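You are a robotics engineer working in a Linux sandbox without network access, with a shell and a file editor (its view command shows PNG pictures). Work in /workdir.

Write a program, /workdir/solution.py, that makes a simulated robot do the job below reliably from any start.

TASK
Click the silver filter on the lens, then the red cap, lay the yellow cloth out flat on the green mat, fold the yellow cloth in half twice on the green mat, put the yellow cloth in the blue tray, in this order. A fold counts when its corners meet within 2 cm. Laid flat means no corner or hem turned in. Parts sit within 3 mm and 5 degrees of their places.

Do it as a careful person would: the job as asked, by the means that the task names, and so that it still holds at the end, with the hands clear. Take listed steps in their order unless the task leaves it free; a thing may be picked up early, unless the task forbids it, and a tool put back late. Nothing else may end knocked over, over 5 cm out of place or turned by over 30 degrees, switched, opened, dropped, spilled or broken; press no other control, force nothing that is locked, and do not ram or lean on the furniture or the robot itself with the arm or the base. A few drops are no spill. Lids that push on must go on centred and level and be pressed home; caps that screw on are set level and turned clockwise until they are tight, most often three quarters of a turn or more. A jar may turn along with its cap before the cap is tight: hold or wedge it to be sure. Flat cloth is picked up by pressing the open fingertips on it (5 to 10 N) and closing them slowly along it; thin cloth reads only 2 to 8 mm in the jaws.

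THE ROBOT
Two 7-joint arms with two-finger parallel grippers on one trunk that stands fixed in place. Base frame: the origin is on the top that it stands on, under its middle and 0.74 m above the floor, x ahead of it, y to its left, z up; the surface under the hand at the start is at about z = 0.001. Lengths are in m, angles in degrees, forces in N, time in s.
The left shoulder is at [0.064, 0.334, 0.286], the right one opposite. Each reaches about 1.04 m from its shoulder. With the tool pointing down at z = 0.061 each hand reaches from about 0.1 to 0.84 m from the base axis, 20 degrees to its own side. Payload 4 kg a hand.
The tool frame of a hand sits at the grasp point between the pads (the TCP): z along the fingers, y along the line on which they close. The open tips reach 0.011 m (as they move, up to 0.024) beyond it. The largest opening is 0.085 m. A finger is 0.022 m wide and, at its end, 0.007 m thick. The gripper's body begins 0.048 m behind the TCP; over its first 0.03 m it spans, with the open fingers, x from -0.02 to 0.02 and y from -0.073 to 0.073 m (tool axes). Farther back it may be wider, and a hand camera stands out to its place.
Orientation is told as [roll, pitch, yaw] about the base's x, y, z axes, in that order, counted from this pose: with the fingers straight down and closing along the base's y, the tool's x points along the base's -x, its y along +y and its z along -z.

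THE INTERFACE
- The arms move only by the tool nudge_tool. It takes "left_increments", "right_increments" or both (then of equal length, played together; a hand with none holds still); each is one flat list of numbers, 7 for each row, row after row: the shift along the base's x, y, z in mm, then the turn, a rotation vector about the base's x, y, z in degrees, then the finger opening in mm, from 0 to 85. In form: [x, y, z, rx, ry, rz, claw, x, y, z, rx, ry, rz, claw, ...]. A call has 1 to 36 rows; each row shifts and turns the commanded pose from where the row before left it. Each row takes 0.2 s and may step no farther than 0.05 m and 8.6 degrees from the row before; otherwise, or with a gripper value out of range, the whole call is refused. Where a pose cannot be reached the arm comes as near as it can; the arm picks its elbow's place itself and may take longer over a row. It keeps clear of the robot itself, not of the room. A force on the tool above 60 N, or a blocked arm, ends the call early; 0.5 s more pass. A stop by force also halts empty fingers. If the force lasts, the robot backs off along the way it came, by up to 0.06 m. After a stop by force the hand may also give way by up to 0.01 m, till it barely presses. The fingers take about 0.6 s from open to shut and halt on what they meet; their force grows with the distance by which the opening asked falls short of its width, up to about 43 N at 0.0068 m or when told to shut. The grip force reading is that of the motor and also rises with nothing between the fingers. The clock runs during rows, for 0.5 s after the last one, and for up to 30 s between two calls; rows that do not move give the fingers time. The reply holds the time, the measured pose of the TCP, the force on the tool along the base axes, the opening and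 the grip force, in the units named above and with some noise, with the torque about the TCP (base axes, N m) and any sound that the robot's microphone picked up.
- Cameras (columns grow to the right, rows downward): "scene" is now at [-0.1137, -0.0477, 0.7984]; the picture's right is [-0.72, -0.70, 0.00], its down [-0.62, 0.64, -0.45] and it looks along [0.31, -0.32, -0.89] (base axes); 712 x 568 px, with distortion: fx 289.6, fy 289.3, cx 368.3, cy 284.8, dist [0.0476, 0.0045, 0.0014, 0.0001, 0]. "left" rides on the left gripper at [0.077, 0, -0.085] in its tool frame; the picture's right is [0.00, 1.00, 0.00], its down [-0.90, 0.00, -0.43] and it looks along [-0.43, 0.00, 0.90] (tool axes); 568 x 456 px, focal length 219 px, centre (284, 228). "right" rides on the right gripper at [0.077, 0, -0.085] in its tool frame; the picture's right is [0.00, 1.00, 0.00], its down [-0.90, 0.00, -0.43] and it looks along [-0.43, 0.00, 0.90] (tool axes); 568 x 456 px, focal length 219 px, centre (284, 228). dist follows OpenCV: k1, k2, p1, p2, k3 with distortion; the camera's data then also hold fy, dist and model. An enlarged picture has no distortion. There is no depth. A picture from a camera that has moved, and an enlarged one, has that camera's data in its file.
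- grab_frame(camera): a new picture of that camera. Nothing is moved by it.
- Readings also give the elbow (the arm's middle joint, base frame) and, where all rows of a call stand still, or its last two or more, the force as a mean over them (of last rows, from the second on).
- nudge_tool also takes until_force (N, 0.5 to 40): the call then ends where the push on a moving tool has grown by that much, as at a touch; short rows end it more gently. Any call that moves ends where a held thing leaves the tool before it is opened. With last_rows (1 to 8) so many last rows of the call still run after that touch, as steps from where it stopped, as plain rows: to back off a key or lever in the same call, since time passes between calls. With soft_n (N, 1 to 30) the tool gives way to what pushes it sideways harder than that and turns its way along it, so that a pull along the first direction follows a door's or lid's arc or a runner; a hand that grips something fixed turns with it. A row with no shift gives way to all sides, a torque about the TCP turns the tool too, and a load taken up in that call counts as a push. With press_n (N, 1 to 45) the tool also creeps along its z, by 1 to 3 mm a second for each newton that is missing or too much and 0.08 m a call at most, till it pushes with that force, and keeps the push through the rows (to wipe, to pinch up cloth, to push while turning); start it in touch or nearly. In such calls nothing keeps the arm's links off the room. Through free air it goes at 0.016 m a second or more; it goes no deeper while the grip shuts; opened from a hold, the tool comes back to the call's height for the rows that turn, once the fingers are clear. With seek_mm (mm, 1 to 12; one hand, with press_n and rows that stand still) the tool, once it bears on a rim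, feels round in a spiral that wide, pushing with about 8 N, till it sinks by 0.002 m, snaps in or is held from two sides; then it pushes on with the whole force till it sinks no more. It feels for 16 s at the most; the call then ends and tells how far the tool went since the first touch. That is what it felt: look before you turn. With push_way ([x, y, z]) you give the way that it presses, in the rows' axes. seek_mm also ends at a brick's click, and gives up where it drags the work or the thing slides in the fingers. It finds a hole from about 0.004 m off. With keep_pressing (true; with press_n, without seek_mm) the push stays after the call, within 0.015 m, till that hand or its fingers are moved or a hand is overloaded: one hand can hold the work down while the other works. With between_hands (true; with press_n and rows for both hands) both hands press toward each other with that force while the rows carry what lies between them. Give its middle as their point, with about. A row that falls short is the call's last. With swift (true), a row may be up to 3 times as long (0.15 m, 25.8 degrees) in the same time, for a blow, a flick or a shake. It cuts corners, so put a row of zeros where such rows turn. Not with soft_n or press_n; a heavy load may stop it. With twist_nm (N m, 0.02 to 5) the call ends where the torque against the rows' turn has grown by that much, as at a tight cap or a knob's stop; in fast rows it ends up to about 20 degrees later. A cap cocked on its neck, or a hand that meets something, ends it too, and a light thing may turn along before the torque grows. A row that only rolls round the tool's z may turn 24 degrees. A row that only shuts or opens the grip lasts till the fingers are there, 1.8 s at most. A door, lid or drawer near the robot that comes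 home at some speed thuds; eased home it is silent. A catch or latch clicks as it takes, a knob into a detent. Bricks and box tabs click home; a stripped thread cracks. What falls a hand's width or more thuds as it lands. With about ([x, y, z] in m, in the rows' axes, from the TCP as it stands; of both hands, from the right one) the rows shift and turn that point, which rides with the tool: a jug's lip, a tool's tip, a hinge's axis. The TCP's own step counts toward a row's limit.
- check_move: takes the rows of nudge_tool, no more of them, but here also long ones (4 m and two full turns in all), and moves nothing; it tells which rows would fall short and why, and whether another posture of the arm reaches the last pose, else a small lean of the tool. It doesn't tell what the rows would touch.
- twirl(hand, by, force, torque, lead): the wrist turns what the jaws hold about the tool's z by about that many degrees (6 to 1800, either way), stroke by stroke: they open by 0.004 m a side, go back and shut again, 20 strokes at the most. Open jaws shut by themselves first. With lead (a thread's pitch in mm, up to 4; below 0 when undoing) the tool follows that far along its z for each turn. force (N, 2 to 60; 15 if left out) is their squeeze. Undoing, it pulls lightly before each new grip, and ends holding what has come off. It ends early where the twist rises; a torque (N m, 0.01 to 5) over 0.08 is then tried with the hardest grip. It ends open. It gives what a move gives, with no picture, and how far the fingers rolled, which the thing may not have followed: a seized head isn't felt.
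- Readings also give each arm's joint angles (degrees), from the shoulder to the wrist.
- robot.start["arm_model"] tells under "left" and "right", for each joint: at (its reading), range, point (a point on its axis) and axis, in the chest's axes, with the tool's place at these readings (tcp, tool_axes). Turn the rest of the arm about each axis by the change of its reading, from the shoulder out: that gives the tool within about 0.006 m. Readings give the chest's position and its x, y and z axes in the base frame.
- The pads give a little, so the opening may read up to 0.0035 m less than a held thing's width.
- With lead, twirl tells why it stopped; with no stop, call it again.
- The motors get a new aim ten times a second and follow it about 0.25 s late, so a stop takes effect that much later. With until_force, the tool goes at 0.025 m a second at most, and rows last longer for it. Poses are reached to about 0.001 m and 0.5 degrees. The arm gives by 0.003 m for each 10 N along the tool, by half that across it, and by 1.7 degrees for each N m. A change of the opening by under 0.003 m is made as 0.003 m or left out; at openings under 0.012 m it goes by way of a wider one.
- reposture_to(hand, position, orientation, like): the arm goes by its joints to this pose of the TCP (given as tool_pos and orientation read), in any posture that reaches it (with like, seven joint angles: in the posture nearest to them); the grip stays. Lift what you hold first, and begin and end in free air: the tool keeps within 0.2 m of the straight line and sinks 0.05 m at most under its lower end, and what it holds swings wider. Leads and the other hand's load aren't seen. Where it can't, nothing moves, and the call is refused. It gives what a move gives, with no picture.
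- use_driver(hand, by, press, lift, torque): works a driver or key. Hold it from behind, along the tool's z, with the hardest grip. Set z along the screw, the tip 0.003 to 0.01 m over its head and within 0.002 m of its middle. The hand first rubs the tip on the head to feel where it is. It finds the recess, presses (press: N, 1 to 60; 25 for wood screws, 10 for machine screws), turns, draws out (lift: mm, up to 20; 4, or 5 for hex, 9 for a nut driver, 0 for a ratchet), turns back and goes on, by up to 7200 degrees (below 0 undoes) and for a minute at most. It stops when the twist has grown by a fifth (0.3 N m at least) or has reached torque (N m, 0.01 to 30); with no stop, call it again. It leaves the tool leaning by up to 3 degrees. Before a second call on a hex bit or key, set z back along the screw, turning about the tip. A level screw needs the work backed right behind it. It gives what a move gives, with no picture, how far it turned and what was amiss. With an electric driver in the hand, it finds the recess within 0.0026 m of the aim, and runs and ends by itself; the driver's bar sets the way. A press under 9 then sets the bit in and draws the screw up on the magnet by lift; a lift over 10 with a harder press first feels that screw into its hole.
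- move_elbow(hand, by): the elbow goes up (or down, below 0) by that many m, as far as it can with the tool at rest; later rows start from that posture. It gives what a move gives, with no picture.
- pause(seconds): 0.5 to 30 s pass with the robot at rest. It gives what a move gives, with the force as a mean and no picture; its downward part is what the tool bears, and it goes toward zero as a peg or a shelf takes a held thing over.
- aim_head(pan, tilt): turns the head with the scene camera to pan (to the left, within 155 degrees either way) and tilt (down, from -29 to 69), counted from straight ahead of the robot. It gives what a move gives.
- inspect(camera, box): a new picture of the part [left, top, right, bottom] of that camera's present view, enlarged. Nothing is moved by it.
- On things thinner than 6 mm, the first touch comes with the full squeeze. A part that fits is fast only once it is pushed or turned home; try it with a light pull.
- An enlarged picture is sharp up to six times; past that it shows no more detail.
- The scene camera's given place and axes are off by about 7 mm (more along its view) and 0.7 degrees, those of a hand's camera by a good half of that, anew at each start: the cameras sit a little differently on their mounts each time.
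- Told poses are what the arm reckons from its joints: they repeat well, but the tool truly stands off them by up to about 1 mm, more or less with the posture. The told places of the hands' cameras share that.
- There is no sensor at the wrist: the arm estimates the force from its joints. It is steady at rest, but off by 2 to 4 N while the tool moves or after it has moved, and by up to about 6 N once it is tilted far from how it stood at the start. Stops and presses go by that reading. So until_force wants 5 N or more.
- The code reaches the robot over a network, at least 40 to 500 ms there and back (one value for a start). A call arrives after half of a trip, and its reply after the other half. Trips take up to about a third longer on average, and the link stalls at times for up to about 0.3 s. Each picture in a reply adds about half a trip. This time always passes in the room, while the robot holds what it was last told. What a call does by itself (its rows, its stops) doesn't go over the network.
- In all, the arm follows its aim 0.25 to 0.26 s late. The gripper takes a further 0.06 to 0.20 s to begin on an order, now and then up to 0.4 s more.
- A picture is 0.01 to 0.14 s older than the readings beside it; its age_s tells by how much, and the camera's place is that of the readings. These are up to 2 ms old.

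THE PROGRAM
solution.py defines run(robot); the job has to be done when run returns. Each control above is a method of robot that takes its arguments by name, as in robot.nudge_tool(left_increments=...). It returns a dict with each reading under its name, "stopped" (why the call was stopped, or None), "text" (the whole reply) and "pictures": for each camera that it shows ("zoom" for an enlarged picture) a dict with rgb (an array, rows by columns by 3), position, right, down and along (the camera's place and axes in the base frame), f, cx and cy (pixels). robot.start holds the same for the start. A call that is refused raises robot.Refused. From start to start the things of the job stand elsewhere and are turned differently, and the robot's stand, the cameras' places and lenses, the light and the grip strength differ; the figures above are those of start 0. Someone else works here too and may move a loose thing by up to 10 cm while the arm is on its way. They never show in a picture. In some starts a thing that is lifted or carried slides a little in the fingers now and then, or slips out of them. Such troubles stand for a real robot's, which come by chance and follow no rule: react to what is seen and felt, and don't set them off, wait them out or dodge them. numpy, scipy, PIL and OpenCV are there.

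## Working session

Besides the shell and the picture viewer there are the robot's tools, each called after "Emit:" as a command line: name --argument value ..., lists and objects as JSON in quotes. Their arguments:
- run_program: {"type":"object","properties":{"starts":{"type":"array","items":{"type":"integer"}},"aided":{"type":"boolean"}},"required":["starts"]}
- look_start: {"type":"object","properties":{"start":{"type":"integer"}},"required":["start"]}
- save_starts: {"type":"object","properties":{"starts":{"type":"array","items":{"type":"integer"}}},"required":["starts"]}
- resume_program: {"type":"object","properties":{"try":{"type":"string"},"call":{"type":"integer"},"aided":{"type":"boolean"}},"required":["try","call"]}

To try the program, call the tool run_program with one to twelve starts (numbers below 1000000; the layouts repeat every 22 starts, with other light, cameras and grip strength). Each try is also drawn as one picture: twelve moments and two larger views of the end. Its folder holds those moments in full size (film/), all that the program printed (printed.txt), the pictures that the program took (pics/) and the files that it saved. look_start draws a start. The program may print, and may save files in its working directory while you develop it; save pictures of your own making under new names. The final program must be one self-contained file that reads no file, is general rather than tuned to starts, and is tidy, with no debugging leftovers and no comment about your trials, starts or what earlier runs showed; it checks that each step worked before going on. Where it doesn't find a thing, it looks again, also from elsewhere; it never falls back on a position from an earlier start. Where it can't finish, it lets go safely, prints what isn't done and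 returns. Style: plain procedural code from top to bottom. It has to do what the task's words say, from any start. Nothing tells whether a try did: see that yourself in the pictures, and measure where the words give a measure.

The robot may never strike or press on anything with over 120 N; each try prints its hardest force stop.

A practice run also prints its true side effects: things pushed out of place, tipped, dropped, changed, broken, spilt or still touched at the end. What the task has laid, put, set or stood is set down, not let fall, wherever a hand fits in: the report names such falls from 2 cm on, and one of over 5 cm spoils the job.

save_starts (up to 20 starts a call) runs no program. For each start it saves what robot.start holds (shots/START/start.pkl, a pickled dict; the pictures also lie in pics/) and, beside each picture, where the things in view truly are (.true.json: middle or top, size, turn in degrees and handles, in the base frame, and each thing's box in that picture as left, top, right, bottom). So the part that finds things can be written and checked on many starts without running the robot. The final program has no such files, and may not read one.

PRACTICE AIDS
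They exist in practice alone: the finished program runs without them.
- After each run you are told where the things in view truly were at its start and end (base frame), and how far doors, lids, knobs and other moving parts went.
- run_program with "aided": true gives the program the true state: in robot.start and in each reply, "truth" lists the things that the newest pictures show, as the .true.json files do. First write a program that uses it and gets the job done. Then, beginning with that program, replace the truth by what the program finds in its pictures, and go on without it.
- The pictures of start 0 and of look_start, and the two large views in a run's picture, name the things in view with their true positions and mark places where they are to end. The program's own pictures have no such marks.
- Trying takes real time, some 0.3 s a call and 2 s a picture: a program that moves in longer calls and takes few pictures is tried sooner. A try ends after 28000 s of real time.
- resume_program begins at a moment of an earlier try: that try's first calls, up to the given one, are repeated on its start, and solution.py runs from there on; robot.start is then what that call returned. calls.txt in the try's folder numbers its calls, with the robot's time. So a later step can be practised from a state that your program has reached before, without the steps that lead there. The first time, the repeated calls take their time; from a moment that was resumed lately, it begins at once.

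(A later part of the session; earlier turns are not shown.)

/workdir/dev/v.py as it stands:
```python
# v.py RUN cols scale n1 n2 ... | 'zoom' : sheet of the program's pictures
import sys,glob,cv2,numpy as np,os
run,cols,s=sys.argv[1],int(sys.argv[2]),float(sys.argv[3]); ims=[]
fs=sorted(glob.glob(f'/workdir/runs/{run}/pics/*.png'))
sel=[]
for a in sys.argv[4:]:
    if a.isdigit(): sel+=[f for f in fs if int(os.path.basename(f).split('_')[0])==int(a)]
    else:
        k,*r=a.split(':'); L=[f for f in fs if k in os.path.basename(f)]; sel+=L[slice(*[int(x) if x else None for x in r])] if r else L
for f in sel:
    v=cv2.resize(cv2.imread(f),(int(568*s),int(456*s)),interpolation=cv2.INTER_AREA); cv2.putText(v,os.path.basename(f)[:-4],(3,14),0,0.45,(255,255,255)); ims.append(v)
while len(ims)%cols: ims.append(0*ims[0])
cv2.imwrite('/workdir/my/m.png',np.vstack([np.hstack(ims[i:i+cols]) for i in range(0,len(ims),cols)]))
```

Emit:
run_program --starts '[176,186,189,195,197,182,191,193,178,180,184,187]' --aided true

```text
start 176: the program ran to its end; ended at 395 s after 159 calls; force stops 2, the hardest at 60 N; side effects: trial chart was pushed out of place; picture: runs/148_start176/film.png
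truly, at the start (base frame, m): zoom lens middle [0.356, -0.072, 0.033], turned 12.0 degrees; silver filter middle [0.258, -0.094, 0.011], turned -125.0 degrees; red cap middle [0.036, -0.14, 0.008], turned 4.0 degrees; yellow cloth middle [0.236, -0.431, 0.012], its own corners [[0.077, -0.447, 0.014], [0.158, -0.63, 0.003], [0.346, -0.377, 0.003], [0.374, -0.277, 0.01]], 43% lying open; green mat top [0.228, -0.43, 0.002], turned 90.0 degrees; lens tray top [0.141, -0.83, 0.004], turned -92.0 degrees; white stock carton middle [0.558, -0.6, 0.038], turned -84.0 degrees; white stock carton middle [0.57, -0.678, 0.038], turned -93.0 degrees; dusting brush middle [0.549, -0.481, 0.004], turned -65.0 degrees; dust blower middle [0.568, -0.37, 0.063], turned 90.0 degrees; white stock carton middle [0.558, -0.756, 0.038], turned -88.0 degrees; white stock carton middle [0.563, -0.24, 0.03], turned -86.0 degrees; white stock carton middle [0.57, -0.834, 0.038], turned -99.0 degrees
truly, at the end (base frame, m): zoom lens middle [0.356, -0.072, 0.033], turned 12.0 degrees; silver filter middle [0.258, -0.094, 0.011], turned -125.0 degrees; red cap middle [0.036, -0.14, 0.008], turned 4.0 degrees; yellow cloth middle [0.467, -0.12, 0.011], its own corners [[0.474, -0.203, 0.003], [0.46, -0.215, 0.004], [0.642, -0.005, 0.011], [0.471, -0.132, 0.001]], 34% lying open; green mat top [0.228, -0.43, 0.002], turned 90.0 degrees; lens tray top [0.141, -0.83, 0.004], turned -92.0 degrees; blue patch plug middle [0.138, 0.095, 0.008], turned -25.0 degrees; dust blower middle [0.568, -0.37, 0.063], turned 90.0 degrees; dusting brush middle [0.549, -0.481, 0.004], turned -65.0 degrees; white stock carton middle [0.558, -0.6, 0.038], turned -84.0 degrees; green patch plug middle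 [0.103, 0.12, 0.008], turned -25.0 degrees; yellow patch plug middle [0.068, 0.075, 0.008], turned -25.0 degrees; white stock carton middle [0.563, -0.24, 0.03], turned -86.0 degrees; white stock carton middle [0.57, -0.678, 0.038], turned -93.0 degrees; white patch plug middle [0.033, 0.13, 0.008], turned -25.0 degrees; red patch plug middle [-0.002, 0.085, 0.008], turned -25.0 degrees

start 186: the program ran to its end; ended at 490 s after 192 calls; force stops 0; side effects: none; picture: runs/148_start186/film.png
truly, at the start (base frame, m): zoom lens middle [0.255, -0.07, 0.033], turned -179.0 degrees; silver filter middle [0.011, -0.098, 0.012], turned 156.0 degrees; red cap middle [0.167, 0.002, 0.007], turned 136.0 degrees; yellow cloth middle [0.239, -0.358, 0.012], its own corners [[0.098, -0.435, 0.015], [0.244, -0.572, 0.003], [0.32, -0.267, 0.003], [0.306, -0.163, 0.01]], 43% lying open; green mat top [0.228, -0.38, 0.002], turned 90.0 degrees; lens tray top [0.137, -0.777, 0.004], turned -89.0 degrees; white stock carton middle [0.558, -0.55, 0.038], turned -84.0 degrees; white stock carton middle [0.57, -0.628, 0.038], turned -93.0 degrees; white stock carton middle [0.558, -0.706, 0.038], turned -88.0 degrees; white stock carton middle [0.57, -0.784, 0.038], turned -99.0 degrees; dusting brush middle [0.548, -0.431, 0.004], turned -65.0 degrees; white stock carton middle [0.563, -0.19, 0.03], turned -86.0 degrees; dust blower middle [0.568, -0.32, 0.063], turned 90.0 degrees
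truly, at the end (base frame, m): zoom lens middle [0.252, -0.068, 0.033], turned 180.0 degrees; silver filter middle [0.011, -0.098, 0.012], turned 156.0 degrees; red cap middle [0.167, 0.002, 0.007], turned 136.0 degrees; yellow cloth middle [0.334, -0.256, 0.01], its own corners [[0.447, -0.186, 0.005], [0.347, -0.172, 0.01], [0.32, -0.238, 0.005], [0.42, -0.18, 0.005]], 26% lying open; green mat top [0.228, -0.38, 0.002], turned 90.0 degrees; lens tray top [0.137, -0.777, 0.004], turned -89.0 degrees; wiring chart middle [0.517, 0.365, 0.133], turned -90.0 degrees; dust blower middle [0.568, -0.32, 0.063], turned 90.0 degrees; dusting brush middle [0.548, -0.431, 0.004], turned -65.0 degrees; blue patch plug middle [0.138, 0.145, 0.008], turned -25.0 degrees; white stock carton middle [0.558, -0.55, 0.038], turned -84.0 degrees; green patch plug middle [0.103, 0.17, 0.008], turned -25.0 degrees; white stock carton middle [0.563, -0.19, 0.03], turned -86.0 degrees

start 189: the program ran to its end; ended at 400 s after 159 calls; force stops 0; side effects: none; picture: runs/148_start189/film.png
truly, at the start (base frame, m): zoom lens middle [0.218, -0.102, 0.033], turned -106.0 degrees; silver filter middle [0.383, -0.082, 0.011], turned 40.0 degrees; red cap middle [0.118, -0.02, 0.007], turned -52.0 degrees; yellow cloth middle [0.237, -0.42, 0.012], its own corners [[0.108, -0.515, 0.015], [0.271, -0.631, 0.003], [0.306, -0.319, 0.003], [0.278, -0.217, 0.011]], 43% lying open; green mat top [0.228, -0.43, 0.002], turned 90.0 degrees; lens tray top [0.142, -0.832, 0.004], turned -95.0 degrees; dust blower middle [0.568, -0.37, 0.063], turned 90.0 degrees; dusting brush middle [0.549, -0.481, 0.004], turned -65.0 degrees; white stock carton middle [0.558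, -0.6, 0.038], turned -84.0 degrees; white stock carton middle [0.57, -0.678, 0.038], turned -93.0 degrees; white stock carton middle [0.563, -0.24, 0.03], turned -86.0 degrees; white stock carton middle [0.558, -0.756, 0.038], turned -88.0 degrees
truly, at the end (base frame, m): zoom lens middle [0.218, -0.102, 0.033], turned -106.0 degrees; silver filter middle [0.383, -0.082, 0.011], turned 40.0 degrees; red cap middle [0.118, -0.02, 0.007], turned -52.0 degrees; yellow cloth middle [0.147, -0.84, 0.01], its own corners [[0.225, -0.739, 0.007], [0.228, -0.752, 0.005], [0.229, -0.757, 0.016], [0.232, -0.753, 0.008]], 25% lying open; green mat top [0.228, -0.43, 0.002], turned 90.0 degrees; lens tray top [0.142, -0.832, 0.004], turned -95.0 degrees; wiring chart middle [0.517, 0.315, 0.133], turned -90.0 degrees; blue tray middle [0.142, -0.832, 0.014], turned -95.0 degrees; white stock carton middle [0.558, -0.756, 0.038], turned -88.0 degrees; blue patch plug middle [0.138, 0.095, 0.008], turned -25.0 degrees; white stock carton middle [0.57, -0.678, 0.038], turned -93.0 degrees; white stock carton middle [0.558, -0.6, 0.038], turned -84.0 degrees; green patch plug middle [0.103, 0.12, 0.008], turned -25.0 degrees

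start 195: the program ran to its end; ended at 412 s after 159 calls; force stops 0; side effects: none; picture: runs/148_start195/film.png
truly, at the start (base frame, m): zoom lens middle [0.258, -0.1, 0.033], turned 176.0 degrees; silver filter middle [0.188, -0.049, 0.011], turned 4.0 degrees; red cap middle [0.019, -0.102, 0.007], turned 128.0 degrees; yellow cloth middle [0.245, -0.418, 0.012], its own corners [[0.103, -0.492, 0.015], [0.246, -0.633, 0.003], [0.327, -0.327, 0.003], [0.316, -0.224, 0.01]], 43% lying open; green mat top [0.228, -0.43, 0.002], turned 90.0 degrees; lens tray top [0.148, -0.835, 0.004], turned -90.0 degrees; white stock carton middle [0.558, -0.6, 0.038], turned -84.0 degrees; white stock carton middle [0.57, -0.678, 0.038], turned -93.0 degrees; dusting brush middle [0.549, -0.481, 0.004], turned -65.0 degrees; white stock carton middle [0.558, -0.756, 0.038], turned -88.0 degrees; dust blower middle [0.568, -0.37, 0.063], turned 90.0 degrees; white stock carton middle [0.57, -0.834, 0.038], turned -99.0 degrees; white stock carton middle [0.563, -0.24, 0.03], turned -86.0 degrees
truly, at the end (base frame, m): zoom lens middle [0.258, -0.1, 0.033], turned 176.0 degrees; silver filter middle [0.188, -0.049, 0.011], turned 4.0 degrees; red cap middle [0.019, -0.102, 0.007], turned 128.0 degrees; yellow cloth middle [0.147, -0.846, 0.012], its own corners [[0.23, -0.754, 0.005], [0.236, -0.769, 0.006], [0.226, -0.757, 0.012], [0.228, -0.754, 0.008]], 24% lying open; green mat top [0.228, -0.43, 0.002], turned 90.0 degrees; lens tray top [0.148, -0.835, 0.004], turned -90.0 degrees; wiring chart middle [0.517, 0.315, 0.133], turned -90.0 degrees; blue tray middle [0.148, -0.835, 0.014], turned -90.0 degrees; white stock carton middle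 [0.558, -0.756, 0.038], turned -88.0 degrees; white stock carton middle [0.57, -0.678, 0.038], turned -93.0 degrees; blue patch plug middle [0.138, 0.095, 0.008], turned -25.0 degrees; white stock carton middle [0.558, -0.6, 0.038], turned -84.0 degrees; green patch plug middle [0.103, 0.12, 0.008], turned -25.0 degrees

start 197: the program ran to its end; ended at 413 s after 151 calls; force stops 0; side effects: none; picture: runs/148_start197/film.png
truly, at the start (base frame, m): zoom lens middle [0.221, -0.414, 0.033], turned -91.0 degrees; silver filter middle [0.351, -0.466, 0.011], turned 24.0 degrees; red cap middle [0.262, -0.517, 0.007], turned 67.0 degrees; yellow cloth middle [0.142, -0.064, 0.012], its own corners [[0.24, 0.064, 0.015], [0.051, 0.131, 0.003], [0.105, -0.181, 0.003], [0.16, -0.269, 0.011]], 43% lying open; green mat top [0.172, -0.07, 0.002], turned -90.0 degrees; lens tray top [0.306, 0.344, 0.004], turned 88.0 degrees; red patch plug middle [0.402, -0.585, 0.008], turned 155.0 degrees; yellow patch plug middle [0.332, -0.575, 0.008], turned 155.0 degrees; white patch plug middle [0.367, -0.63, 0.008], turned 155.0 degrees; green patch plug middle [0.297, -0.62, 0.008], turned 155.0 degrees; blue patch plug middle [0.262, -0.595, 0.008], turned 155.0 degrees
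truly, at the end (base frame, m): zoom lens middle [0.221, -0.414, 0.033], turned -91.0 degrees; silver filter middle [0.351, -0.466, 0.011], turned 24.0 degrees; red cap middle [0.262, -0.517, 0.007], turned 67.0 degrees; yellow cloth middle [0.244, -0.04, 0.005], its own corners [[0.392, -0.241, 0.015], [0.158, -0.144, 0.013], [0.144, 0.152, 0.014], [0.431, 0.109, 0.006]], 84% lying open; green mat top [0.172, -0.07, 0.002], turned -90.0 degrees; lens tray top [0.306, 0.344, 0.004], turned 88.0 degrees; blue tray middle [0.306, 0.344, 0.014], turned 88.0 degrees

start 182: the program ran to its end; ended at 425 s after 171 calls; force stops 0; side effects: none; picture: runs/148_start182/film.png
truly, at the start (base frame, m): zoom lens middle [0.15, -0.025, 0.033], turned -154.0 degrees; silver filter middle [0.165, -0.125, 0.011], turned -53.0 degrees; red cap middle [0.01, -0.111, 0.007], turned 165.0 degrees; yellow cloth middle [0.192, -0.4, 0.012], its own corners [[0.048, -0.47, 0.015], [0.187, -0.614, 0.003], [0.277, -0.312, 0.003], [0.269, -0.208, 0.011]], 43% lying open; green mat top [0.228, -0.43, 0.002], turned 90.0 degrees; lens tray top [0.103, -0.839, 0.004], turned -91.0 degrees; white stock carton middle [0.558, -0.6, 0.038], turned -84.0 degrees; white stock carton middle [0.57, -0.678, 0.038], turned -93.0 degrees; dusting brush middle [0.548, -0.481, 0.004], turned -65.0 degrees; white stock carton middle [0.558, -0.756, 0.038], turned -88.0 degrees; dust blower middle [0.568, -0.37, 0.063], turned 90.0 degrees; white stock carton middle [0.57, -0.834, 0.038], turned -99.0 degrees; white stock carton middle [0.563, -0.24, 0.03], turned -86.0 degrees
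truly, at the end (base frame, m): zoom lens middle [0.15, -0.025, 0.033], turned -154.0 degrees; silver filter middle [0.165, -0.125, 0.011], turned -53.0 degrees; red cap middle [0.01, -0.111, 0.007], turned 165.0 degrees; yellow cloth middle [0.108, -0.849, 0.011], its own corners [[0.183, -0.748, 0.005], [0.191, -0.763, 0.006], [0.185, -0.763, 0.011], [0.189, -0.762, 0.009]], 25% lying open; green mat top [0.228, -0.43, 0.002], turned 90.0 degrees; lens tray top [0.103, -0.839, 0.004], turned -91.0 degrees; wiring chart middle [0.517, 0.315, 0.133], turned -90.0 degrees; blue tray middle [0.103, -0.839, 0.014], turned -91.0 degrees; white stock carton middle [0.558, -0.756, 0.038], turned -88.0 degrees; white stock carton middle [0.57, -0.678, 0.038], turned -93.0 degrees; blue patch plug middle [0.138, 0.095, 0.008], turned -25.0 degrees; white stock carton middle [0.558, -0.6, 0.038], turned -84.0 degrees; green patch plug middle [0.103, 0.12, 0.008], turned -25.0 degrees

start 191: the program ran to its end; ended at 392 s after 157 calls; force stops 0; side effects: none; picture: runs/148_start191/film.png
truly, at the start (base frame, m): zoom lens middle [0.247, -0.045, 0.034], turned 142.0 degrees; silver filter middle [0.051, 0.086, 0.011], turned 100.0 degrees; red cap middle [0.146, 0.046, 0.007], turned -160.0 degrees; yellow cloth middle [0.268, -0.36, 0.012], its own corners [[0.114, -0.404, 0.015], [0.228, -0.571, 0.003], [0.367, -0.287, 0.003], [0.376, -0.183, 0.011]], 43% lying open; green mat top [0.228, -0.33, 0.002], turned 90.0 degrees; lens tray top [0.156, -0.736, 0.004], turned -89.0 degrees; white stock carton middle [0.558, -0.5, 0.038], turned -84.0 degrees; white stock carton middle [0.57, -0.578, 0.038], turned -93.0 degrees; dusting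 brush middle [0.549, -0.381, 0.004], turned -65.0 degrees; dust blower middle [0.568, -0.27, 0.063], turned 90.0 degrees; white stock carton middle [0.558, -0.656, 0.038], turned -88.0 degrees; white stock carton middle [0.563, -0.14, 0.03], turned -86.0 degrees; white stock carton middle [0.57, -0.734, 0.038], turned -99.0 degrees
truly, at the end (base frame, m): zoom lens middle [0.247, -0.045, 0.034], turned 142.0 degrees; silver filter middle [0.051, 0.086, 0.011], turned 100.0 degrees; red cap middle [0.146, 0.046, 0.007], turned -160.0 degrees; yellow cloth middle [0.154, -0.738, 0.011], its own corners [[0.223, -0.635, 0.008], [0.224, -0.647, 0.006], [0.227, -0.647, 0.021], [0.223, -0.649, 0.013]], 25% lying open; green mat top [0.228, -0.33, 0.002], turned 90.0 degrees; lens tray top [0.156, -0.736, 0.004], turned -89.0 degrees; blue tray middle [0.156, -0.736, 0.014], turned -89.0 degrees; wiring chart middle [0.517, 0.415, 0.133], turned -90.0 degrees; blue patch plug middle [0.138, 0.195, 0.008], turned -25.0 degrees; green patch plug middle [0.103, 0.22, 0.008], turned -25.0 degrees; white stock carton middle [0.558, -0.656, 0.038], turned -88.0 degrees; white stock carton middle [0.57, -0.578, 0.038], turned -93.0 degrees; white stock carton middle [0.558, -0.5, 0.038], turned -84.0 degrees; yellow patch plug middle [0.068, 0.175, 0.008], turned -25.0 degrees

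start 193: the program ran to its end; ended at 425 s after 166 calls; force stops 0; side effects: none; picture: runs/148_start193/film.png
truly, at the start (base frame, m): zoom lens middle [0.316, -0.112, 0.033], turned -94.0 degrees; silver filter middle [0.22, -0.07, 0.011], turned 57.0 degrees; red cap middle [0.136, -0.069, 0.007], turned -68.0 degrees; yellow cloth middle [0.259, -0.412, 0.012], its own corners [[0.101, -0.443, 0.015], [0.199, -0.618, 0.003], [0.364, -0.349, 0.003], [0.383, -0.247, 0.011]], 43% lying open; green mat top [0.228, -0.43, 0.002], turned 90.0 degrees; lens tray top [0.256, -0.835, 0.004], turned -85.0 degrees; white stock carton middle [0.558, -0.6, 0.038], turned -84.0 degrees; white stock carton middle [0.57, -0.678, 0.038], turned -93.0 degrees; dusting brush middle [0.548, -0.481, 0.004], turned -65.0 degrees; white stock carton middle [0.563, -0.24, 0.03], turned -86.0 degrees; dust blower middle [0.568, -0.37, 0.063], turned 90.0 degrees; white stock carton middle [0.558, -0.756, 0.038], turned -88.0 degrees; white stock carton middle [0.57, -0.834, 0.038], turned -99.0 degrees; wiring chart middle [0.517, 0.315, 0.133], turned -90.0 degrees
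truly, at the end (base frame, m): zoom lens middle [0.316, -0.108, 0.033], turned -94.0 degrees; silver filter middle [0.22, -0.07, 0.011], turned 57.0 degrees; red cap middle [0.136, -0.069, 0.007], turned -68.0 degrees; yellow cloth middle [0.249, -0.84, 0.015], its own corners [[0.285, -0.716, 0.005], [0.291, -0.725, 0.005], [0.307, -0.748, 0.009], [0.304, -0.77, 0.008]], 24% lying open; green mat top [0.228, -0.43, 0.002], turned 90.0 degrees; lens tray top [0.256, -0.835, 0.004], turned -85.0 degrees; wiring chart middle [0.517, 0.315, 0.133], turned -90.0 degrees; blue tray middle [0.256, -0.835, 0.014], turned -85.0 degrees; white stock carton middle [0.558, -0.756, 0.038], turned -88.0 degrees; white stock carton middle [0.57, -0.678, 0.038], turned -93.0 degrees; white stock carton middle [0.558, -0.6, 0.038], turned -84.0 degrees; blue patch plug middle [0.138, 0.095, 0.008], turned -25.0 degrees; white stock carton middle [0.57, -0.834, 0.038], turned -99.0 degrees; green patch plug middle [0.103, 0.12, 0.008], turned -25.0 degrees

start 178: the program ran to its end; ended at 432 s after 159 calls; force stops 0; side effects: none; picture: runs/148_start178/film.png
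truly, at the start (base frame, m): zoom lens middle [0.224, -0.127, 0.033], turned 80.0 degrees; silver filter middle [0.352, -0.07, 0.011], turned 91.0 degrees; red cap middle [0.133, -0.03, 0.007], turned -67.0 degrees; yellow cloth middle [0.205, -0.415, 0.012], its own corners [[0.057, -0.475, 0.016], [0.184, -0.629, 0.003], [0.297, -0.334, 0.003], [0.296, -0.23, 0.011]], 43% lying open; green mat top [0.228, -0.43, 0.002], turned 90.0 degrees; lens tray top [0.195, -0.834, 0.004], turned -86.0 degrees; white stock carton middle [0.558, -0.6, 0.038], turned -84.0 degrees; dusting brush middle [0.548, -0.481, 0.004], turned -65.0 degrees; dust blower middle [0.568, -0.37, 0.063], turned 90.0 degrees; white stock carton middle [0.563, -0.24, 0.03], turned -86.0 degrees; white stock carton middle [0.57, -0.678, 0.038], turned -93.0 degrees; wiring chart middle [0.517, 0.315, 0.133], turned -90.0 degrees
truly, at the end (base frame, m): zoom lens middle [0.224, -0.127, 0.033], turned 80.0 degrees; silver filter middle [0.352, -0.07, 0.011], turned 91.0 degrees; red cap middle [0.133, -0.03, 0.007], turned -67.0 degrees; yellow cloth middle [0.37, -0.303, 0.007], its own corners [[0.459, -0.226, 0.004], [0.456, -0.235, 0.003], [0.458, -0.22, 0.003], [0.44, -0.23, 0.006]], 26% lying open; green mat top [0.228, -0.43, 0.002], turned 90.0 degrees; lens tray top [0.195, -0.834, 0.004], turned -86.0 degrees; wiring chart middle [0.517, 0.315, 0.133], turned -90.0 degrees; dust blower middle [0.568, -0.37, 0.063], turned 90.0 degrees; dusting brush middle [0.548, -0.481, 0.004], turned -65.0 degrees; white stock carton middle [0.558, -0.6, 0.038], turned -84.0 degrees; blue patch plug middle [0.138, 0.095, 0.008], turned -25.0 degrees; white stock carton middle [0.563, -0.24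, 0.03], turned -86.0 degrees; green patch plug middle [0.103, 0.12, 0.008], turned -25.0 degrees

start 180: the program ran to its end; ended at 432 s after 164 calls; force stops 0; side effects: none; picture: runs/148_start180/film.png
truly, at the start (base frame, m): zoom lens middle [0.031, -0.12, 0.033], turned -42.0 degrees; silver filter middle [0.328, -0.086, 0.011], turned -64.0 degrees; red cap middle [0.101, -0.037, 0.007], turned -78.0 degrees; yellow cloth middle [0.282, -0.451, 0.012], its own corners [[0.162, -0.557, 0.015], [0.334, -0.658, 0.003], [0.341, -0.345, 0.003], [0.306, -0.246, 0.011]], 42% lying open; green mat top [0.228, -0.43, 0.002], turned 90.0 degrees; lens tray top [0.109, -0.834, 0.004], turned -89.0 degrees; white stock carton middle [0.558, -0.6, 0.038], turned -84.0 degrees; dust blower middle [0.568, -0.37, 0.063], turned 90.0 degrees; dusting brush middle [0.549, -0.481, 0.004], turned -65.0 degrees; white stock carton middle [0.57, -0.678, 0.038], turned -93.0 degrees; white stock carton middle [0.563, -0.24, 0.03], turned -86.0 degrees; white stock carton middle [0.558, -0.756, 0.038], turned -88.0 degrees; wiring chart middle [0.517, 0.315, 0.133], turned -90.0 degrees
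truly, at the end (base frame, m): zoom lens middle [0.031, -0.12, 0.033], turned -42.0 degrees; silver filter middle [0.328, -0.086, 0.011], turned -64.0 degrees; red cap middle [0.101, -0.037, 0.007], turned -78.0 degrees; yellow cloth middle [0.108, -0.843, 0.01], its own corners [[0.178, -0.728, 0.007], [0.179, -0.74, 0.005], [0.184, -0.765, 0.014], [0.188, -0.762, 0.008]], 25% lying open; green mat top [0.228, -0.43, 0.002], turned 90.0 degrees; lens tray top [0.109, -0.834, 0.004], turned -89.0 degrees; wiring chart middle [0.517, 0.315, 0.133], turned -90.0 degrees; blue tray middle [0.109, -0.834, 0.014], turned -89.0 degrees; white stock carton middle [0.558, -0.756, 0.038], turned -88.0 degrees; blue patch plug middle [0.138, 0.095, 0.008], turned -25.0 degrees; white stock carton middle [0.57, -0.678, 0.038], turned -93.0 degrees; white stock carton middle [0.558, -0.6, 0.038], turned -84.0 degrees; green patch plug middle [0.103, 0.12, 0.008], turned -25.0 degrees

start 184: the program ran to its end; ended at 419 s after 154 calls; force stops 0; side effects: none; picture: runs/148_start184/film.png
truly, at the start (base frame, m): zoom lens middle [0.32, -0.108, 0.033], turned 14.0 degrees; silver filter middle [0.175, -0.077, 0.011], turned -94.0 degrees; red cap middle [0.033, -0.103, 0.007], turned -178.0 degrees; yellow cloth middle [0.24, -0.431, 0.012], its own corners [[0.087, -0.478, 0.015], [0.202, -0.643, 0.003], [0.339, -0.359, 0.003], [0.346, -0.254, 0.01]], 43% lying open; lens tray top [0.243, -0.833, 0.004], turned -88.0 degrees; white stock carton middle [0.563, -0.24, 0.03], turned -86.0 degrees; white stock carton middle [0.558, -0.6, 0.038], turned -84.0 degrees; white stock carton middle [0.57, -0.678, 0.038], turned -93.0 degrees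; dusting brush middle [0.548, -0.481, 0.004], turned -65.0 degrees; dust blower middle [0.568, -0.37, 0.063], turned 90.0 degrees; white stock carton middle [0.558, -0.756, 0.038], turned -88.0 degrees; white stock carton middle [0.57, -0.834, 0.038], turned -99.0 degrees; wiring chart middle [0.517, 0.315, 0.133], turned -90.0 degrees; blue patch plug middle [0.138, 0.095, 0.008], turned -25.0 degrees
truly, at the end (base frame, m): zoom lens middle [0.32, -0.108, 0.033], turned 14.0 degrees; silver filter middle [0.175, -0.077, 0.011], turned -94.0 degrees; red cap middle [0.033, -0.103, 0.007], turned -178.0 degrees; yellow cloth middle [0.241, -0.839, 0.013], its own corners [[0.282, -0.729, 0.01], [0.282, -0.741, 0.006], [0.291, -0.734, 0.011], [0.271, -0.74, 0.012]], 25% lying open; green mat top [0.228, -0.43, 0.002], turned 90.0 degrees; lens tray top [0.243, -0.835, 0.004], turned -88.0 degrees; wiring chart middle [0.517, 0.315, 0.133], turned -90.0 degrees; blue tray middle [0.243, -0.835, 0.014], turned -88.0 degrees; white stock carton middle [0.558, -0.756, 0.038], turned -88.0 degrees; white stock carton middle [0.57, -0.678, 0.038], turned -93.0 degrees; blue patch plug middle [0.138, 0.095, 0.008], turned -25.0 degrees; white stock carton middle [0.558, -0.6, 0.038], turned -84.0 degrees; green patch plug middle [0.103, 0.12, 0.008], turned -25.0 degrees

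start 187: the program ran to its end; ended at 414 s after 163 calls; force stops 0; side effects: none; picture: runs/148_start187/film.png
truly, at the start (base frame, m): zoom lens middle [0.29, -0.135, 0.033], turned 160.0 degrees; silver filter middle [0.143, -0.12, 0.011], turned -12.0 degrees; red cap middle [0.167, 0.017, 0.007], turned 60.0 degrees; yellow cloth middle [0.202, -0.45, 0.012], its own corners [[0.063, -0.529, 0.015], [0.211, -0.664, 0.003], [0.282, -0.356, 0.003], [0.266, -0.253, 0.011]], 43% lying open; green mat top [0.228, -0.43, 0.002], turned 90.0 degrees; lens tray top [0.16, -0.837, 0.004], turned -90.0 degrees; white stock carton middle [0.563, -0.24, 0.03], turned -86.0 degrees; white stock carton middle [0.558, -0.6, 0.038], turned -84.0 degrees; dust blower middle [0.568, -0.37, 0.063], turned 90.0 degrees; dusting brush middle [0.548, -0.481, 0.004], turned -65.0 degrees; white stock carton middle [0.57, -0.678, 0.038], turned -93.0 degrees; white stock carton middle [0.558, -0.756, 0.038], turned -88.0 degrees
truly, at the end (base frame, m): zoom lens middle [0.297, -0.121, 0.033], turned 155.0 degrees; silver filter middle [0.143, -0.12, 0.011], turned -12.0 degrees; red cap middle [0.167, 0.017, 0.007], turned 60.0 degrees; yellow cloth middle [0.165, -0.841, 0.011], its own corners [[0.241, -0.745, 0.005], [0.241, -0.759, 0.005], [0.256, -0.757, 0.012], [0.244, -0.756, 0.008]], 25% lying open; green mat top [0.228, -0.43, 0.002], turned 90.0 degrees; lens tray top [0.16, -0.837, 0.004], turned -90.0 degrees; wiring chart middle [0.517, 0.315, 0.133], turned -90.0 degrees; blue tray middle [0.16, -0.837, 0.014], turned -90.0 degrees; white stock carton middle [0.558, -0.756, 0.038], turned -88.0 degrees; white stock carton middle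 [0.57, -0.678, 0.038], turned -93.0 degrees; blue patch plug middle [0.138, 0.095, 0.008], turned -25.0 degrees; white stock carton middle [0.558, -0.6, 0.038], turned -84.0 degrees; green patch plug middle [0.103, 0.12, 0.008], turned -25.0 degrees
```

```bash
cd /workdir; for r in runs/148_start*; do echo "$r $(grep -h '^var' $r/log.txt)"; grep -h "  S " $r/log.txt | sed 's/.*  S /  /' | tr '\n' '|' | cut -c1-330; echo; done; python3 dev/lg.py 148 | sed 's/{S [^}]*}//g; s/{ *fold[^}]*}//g; s/([^)]*)//g' | cut -c1-260
```

```text
runs/148_start176 var 1
  strip f 1,-9,5 h -4,-1,13|  grip T 7,3,34 B 14,20,3 f 1,-9,6|  seen Tf -10,-2,3 Bf 0,0,3|  patted Tf 1,-4,3 Bf 14,0,3 Bh 4,-5,6 Th -15,-9,48|

runs/148_start178 var 0
  strip f 2,-5,6 h 2,-1,5|  grip T 3,22,18 B 1,19,8 f 2,-5,6|  seen Tf -8,-1,3 Bf 0,1,3|  patted Tf -8,0,3 Bf 0,2,4 Bh -4,-16,6 Th 6,0,3|

runs/148_start180 var 1
  strip f 4,-10,5 h 2,-9,6|  grip T 4,14,20 B 12,23,4 f 4,-10,5|  seen Tf -4,-4,9 Bf 3,3,3|  patted Tf 11,-14,3 Bf 27,2,3 Bh -3,6,4 Th -6,5,10|

runs/148_start182 var 0
  strip f 0,-11,5 h 0,-5,5|  grip T 2,21,13 B 0,23,4 f 0,-11,5|  seen Tf -11,0,3 Bf 0,0,3|  patted Tf -10,0,3 Bf 2,0,3 Bh -9,2,6 Th -2,-1,5|

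runs/148_start184 var 0
  strip f 2,-11,7 h 1,-2,4|  grip T 3,21,17 B 0,19,9 f 2,-11,7|  seen Tf -10,-6,3 Bf 0,0,5|  patted Tf -9,-7,3 Bf 1,0,4 Bh -5,-18,6 Th 1,4,4|

runs/148_start186 var 0
  strip f 7,1,4 h 0,-20,12|  grip T 3,6,9 B 4,21,3 f 7,1,4|  seen Tf -1,1,5 Bf 4,-94,12|  patted Tf -1,2,5 Bf 8,-97,10 Bh -58,-121,5 Th 3,-24,5|

runs/148_start187 var 1
  strip f 4,-10,5 h -1,0,6|  grip T 4,23,32 B 12,22,6 f 5,-10,5|  seen Tf -13,-4,3 Bf 0,0,3|  patted Tf -12,-5,3 Bf 0,-1,4 Bh -7,-2,6 Th -5,10,6|

runs/148_start189 var 1
  strip f 0,-8,5 h 0,-1,11|  grip T 1,13,31 B 4,23,4 f 0,-8,5|  seen Tf -10,-4,3 Bf 0,1,3|  patted Tf -6,-2,3 Bf 3,3,3 Bh -5,10,4 Th -8,6,12|

runs/148_start191 var 0
  strip f 0,-13,5 h 1,-2,10|  grip T 3,17,28 B 1,20,10 f 0,-13,5|  seen Tf -12,-2,3 Bf -1,1,3|  patted Tf -11,-3,3 Bf 0,0,5 Bh -9,-2,6 Th -1,2,10|

runs/148_start193 var 1
  strip f 0,-6,5 h 0,-2,5|  grip T 5,22,23 B 7,21,9 f 0,-6,5|  seen Tf -15,-1,4 Bf -10,4,3|  patted Tf -17,-4,3 Bf -8,1,3 Bh -33,-2,6 Th -10,3,10|

runs/148_start195 var 0
  strip f 0,-10,5 h 0,-4,6|  grip T 2,20,15 B 1,22,11 f 0,-11,5|  seen Tf -13,-1,3 Bf 0,0,3|  patted Tf -12,-1,3 Bf 1,0,3 Bh 9,2,3 Th 6,1,6|

runs/148_start197 var 1

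176| {var 1} #24:0.43 Dff #49:0.98 L #74:0.99 Dhh 2 1 #103:0.51<9/10> FSstripf1,-9,5h-4,-1,13 {[73, 109]}  1 1   !{7 : held thing left tool} #139:0.33 Dhf!363.1['stoppedinrow4:theforceonthetoolpasseditslimitat60N(thereadingsarefroma {TROUBLE 363 the cloth has 
178| {var 0} #24:0.43 Dffmr !{3 : held thing left tool} {TROUBLE 114 the cloth has slipped from the fingers } #47:0.42 Dff #72:0.71 L #97:0.97 Dhh 2 1 #126:0.51<5/6> FSstripf2,-5,6h2,-1,5 {[48, 37]}  2 0   :0.26<20/20> {LIMIT} end<20/20>
180| {var 1} #24:0.44 Dffmr #53:0.99 L #78:1.00 Dhh 22 0 2 1 #113:0.53<11/11> FSstripf4,-10,5h2,-9,6 {[71, 69]}  4 1   #145:0.28<34/34> I {431 lies_in_tray True} end<37/38>
182| {var 0} #24:0.43 Dff #53:0.86 L #79:0.99 Dhh 1 31 1 0 1 1 #120:0.52<12/12> FSstripf0,-11,5h0,-5,5 {[45, 35]}  2 2   #152:0.26<13/13> I {424 lies_in_tray True} end<17/17>
184| {var 0} #24:0.43 Dff #49:0.93 L #74:1.01 Dhh 2 1 #104:0.52<11/12> FSstripf2,-11,7h1,-2,4 {[48, 36]}  1 2   #136:0.27<24/24> I {418 lies_in_tray True} end<20/20>
186| {var 0} #24:0.43 Dff #49:0.86 L #74:0.97 Dhh #98:1.02 Dhh 3 1 1 2 3 1 0 2 #145:0.53<20/21> FSstripf7,1,4h0,-20,12 {[31, 105]}  99 24 9 49 2 1   :0.26<137/137> {LIMIT} end<137/137>
187| {var 1} #24:0.44 Dffmr {TROUBLE 127 the cloth has slipped from the fingers } #52:0.82 L #78:1.02 Dhh 1 2 #108:0.52<11/11> FSstripf4,-10,5h-1,0,6 {miss ['right'] [48, 76]}  1 1   #144:0.27<17/17> I {414 lies_in_tray True} end<19/20>
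189| {var 1} #24:0.43 Dff #49:0.98 L #74:0.99 Dhh 0 2 1 0 #109:0.52<8/8> FSstripf0,-8,5h0,-1,11 {[67, 40]}  0 1   #141:0.26<13/15> I {399 lies_in_tray True} end<18/20>
191| {var 0} #24:0.43 Dffmr #53:0.98 L #78:1.00 Dhh 1 1 #107:0.52<13/13> FSstripf0,-13,5h1,-2,10 {[90, 31]}  4 1   #139:0.26<12/13> I {391 lies_in_tray True} end<14/18>
193| {var 1} #24:0.43 Dffmrmr #61:0.95 L #86:0.99 Dhh 1 1 #115:0.51<7/7> FSstripf0,-6,5h0,-2,5 {[91, 96]}  0 10   #147:0.25<24/24> I {424 lies_in_tray True} end<57/57>
195| {var 0} #24:0.43 Dff #53:0.83 L #80:0.99 Dhh 1 2 #109:0.51<10/10> FSstripf0,-10,5h0,-4,6 {[84, 40]}  0 1   #141:0.26<21/21> I {412 lies_in_tray True} end<17/17>
197| {var 1} #25:0.43 Dff !{3 : held thing left tool} {TROUBLE 102 the cloth has slipped from the fingers } #48:0.49<177/177> Dfh #75:0.83 Dhh #102:0.81 Dff !{4 : held thing left tool} {TROUBLE 302 the cloth has slipped from the fingers } #122:0.82 Dfh :0.86 {
```

```bash
cd /workdir; ls runs/148_start186/pics | grep png | sed 's/.png//; s/_right/r/; s/_left/l/; s/_scene/s/; s/_zoom/Z/' | tr '\n' ' '; echo; tail -12 runs/148_start176/log.txt | cut -c1-330; cat runs/148_start197/log.txt | cut -c1-200; python3 dev/v.py 148_start186 5 0.45 zoom:0:14 right:-4:
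```

```text
000l 000r 000s 004r 006r 009r 011r 014s 016l 019l 021l 024s 027r 029r 030s 036s 052s 060r 062r 063s 068s 082s 089r 091r 092s 096s 109s 116r 118r 119s 123s 133Z 134Z 140Z 141Z 147Z 148Z 154Z 155Z 156s 163s 167r 169r 170s 171s 172s 177s 180s 186Z 187Z 194Z 195Z 202Z 203Z 204s 210s 212s 216r 219r 220s 221s 
  S grip T 7,3,34 B 14,20,3 f 1,-9,6
  FLAW 1
  FLAW 1
  S seen Tf -10,-2,3 Bf 0,0,3
  S patted Tf 1,-4,3 Bf 14,0,3 Bh 4,-5,6 Th -15,-9,48
   ! 313.1 ['stopped in row 7 (right hand): the held thing left the tool; the commanded pose is now the measured one']
  352 see_cloth #139 (a0.336,[175,305,20,369],(0.34,[[474,-203,3],[460,-215,4],[642,-5,11],[471,-132,1]]))
    draw_open [(453,-206,236,3,5),(610,-10,99,0,0)] hf    ! 363.1 ['stopped in row 4 (left hand): the force on the tool passed its limit at 60 N (the readings are from after the stop); the commanded pose is now the measured one']
  TROUBLE 363 the cloth has been moved [([0.458,-0.237,0.131,236,3,5],0.0479,0.1),([0.586,0.028,0.176,99,3,0],0.0479,0.1)]
  see_cloth (a0.335,[175,306,18,370],(0.34,[[474,-203,3],[460,-215,4],[642,-5,11],[471,-132,1]]))
LIMIT
  TRUE end [[474,-203,3],[460,-215,4],[642,-5,11],[471,-132,1]] 0.34
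var 1
  72 see_cloth #25 (a0.438,[140,310,200,347],(0.43,[[240,64,15],[51,131,3],[105,-181,3],[160,-269,11]]))
    draw_open [(167,-234,176,-24,2),(208,39,125,0,0)] ff [43, 23]
   ! 102.3 ['stopped in row 3 (left hand): the held thing left the tool; the commanded pose is now the measured one']
  TROUBLE 102 the cloth has slipped from the fingers [([0.184,-0.23,0.098,164,-7,-6],0.0036,31.7),([0.222,0.059,0.097,120,0,0],0.0007,0.0)]
  132 see_cloth #48 (a0.492,[152,313,177,347],(0.48,[[258,23,3],[82,43,3],[168,-228,3],[312,-274,7]]))
    draw_open [(349,-251,216,0,0),(240,-12,102,0,0)] fh [72, 29]
  204 see_cloth #75 (a0.831,[225,356,326,334],(0.81,[[139,155,12],[431,80,3],[310,-238,3],[127,-187,27]]))
    draw_open [(398,58,170,0,0),(136,122,170,-12,2)] hh [23, 32]
  281 see_cloth #102 (a0.810,[331,265,311,339],(0.82,[[84,158,3],[106,-178,17],[453,-168,3],[388,46,3]]))
    draw_open [(128,-151,127,11,-14),(403,-145,51,0,0)] ff [32, 23]
   ! 302.4 ['stopped in row 4 (left hand): the held thing left the tool; the commanded pose is now the measured one']
  TROUBLE 302 the cloth has slipped from the fingers [([0.128,-0.151,0.048,128,3,-8],0.0032,9.1),([0.404,-0.145,0.043,52,0,0],0.0,25.9)]
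  333 see_cloth #122 (a0.829,[326,258,328,322],(0.81,[[70,140,3],[105,-174,8],[428,-178,9],[388,46,3]]))
    draw_open [(128,-145,133,12,-13),(404,-148,181,0,0)] fh [40, 29]
  see_cloth (a0.865,[268,355,314,351],(0.84,[[392,-241,15],[158,-144,13],[144,152,14],[431,109,6]]))
LIMIT
  TRUE end [[392,-241,15],[158,-144,13],[144,152,14],[431,109,6]] 0.84
```

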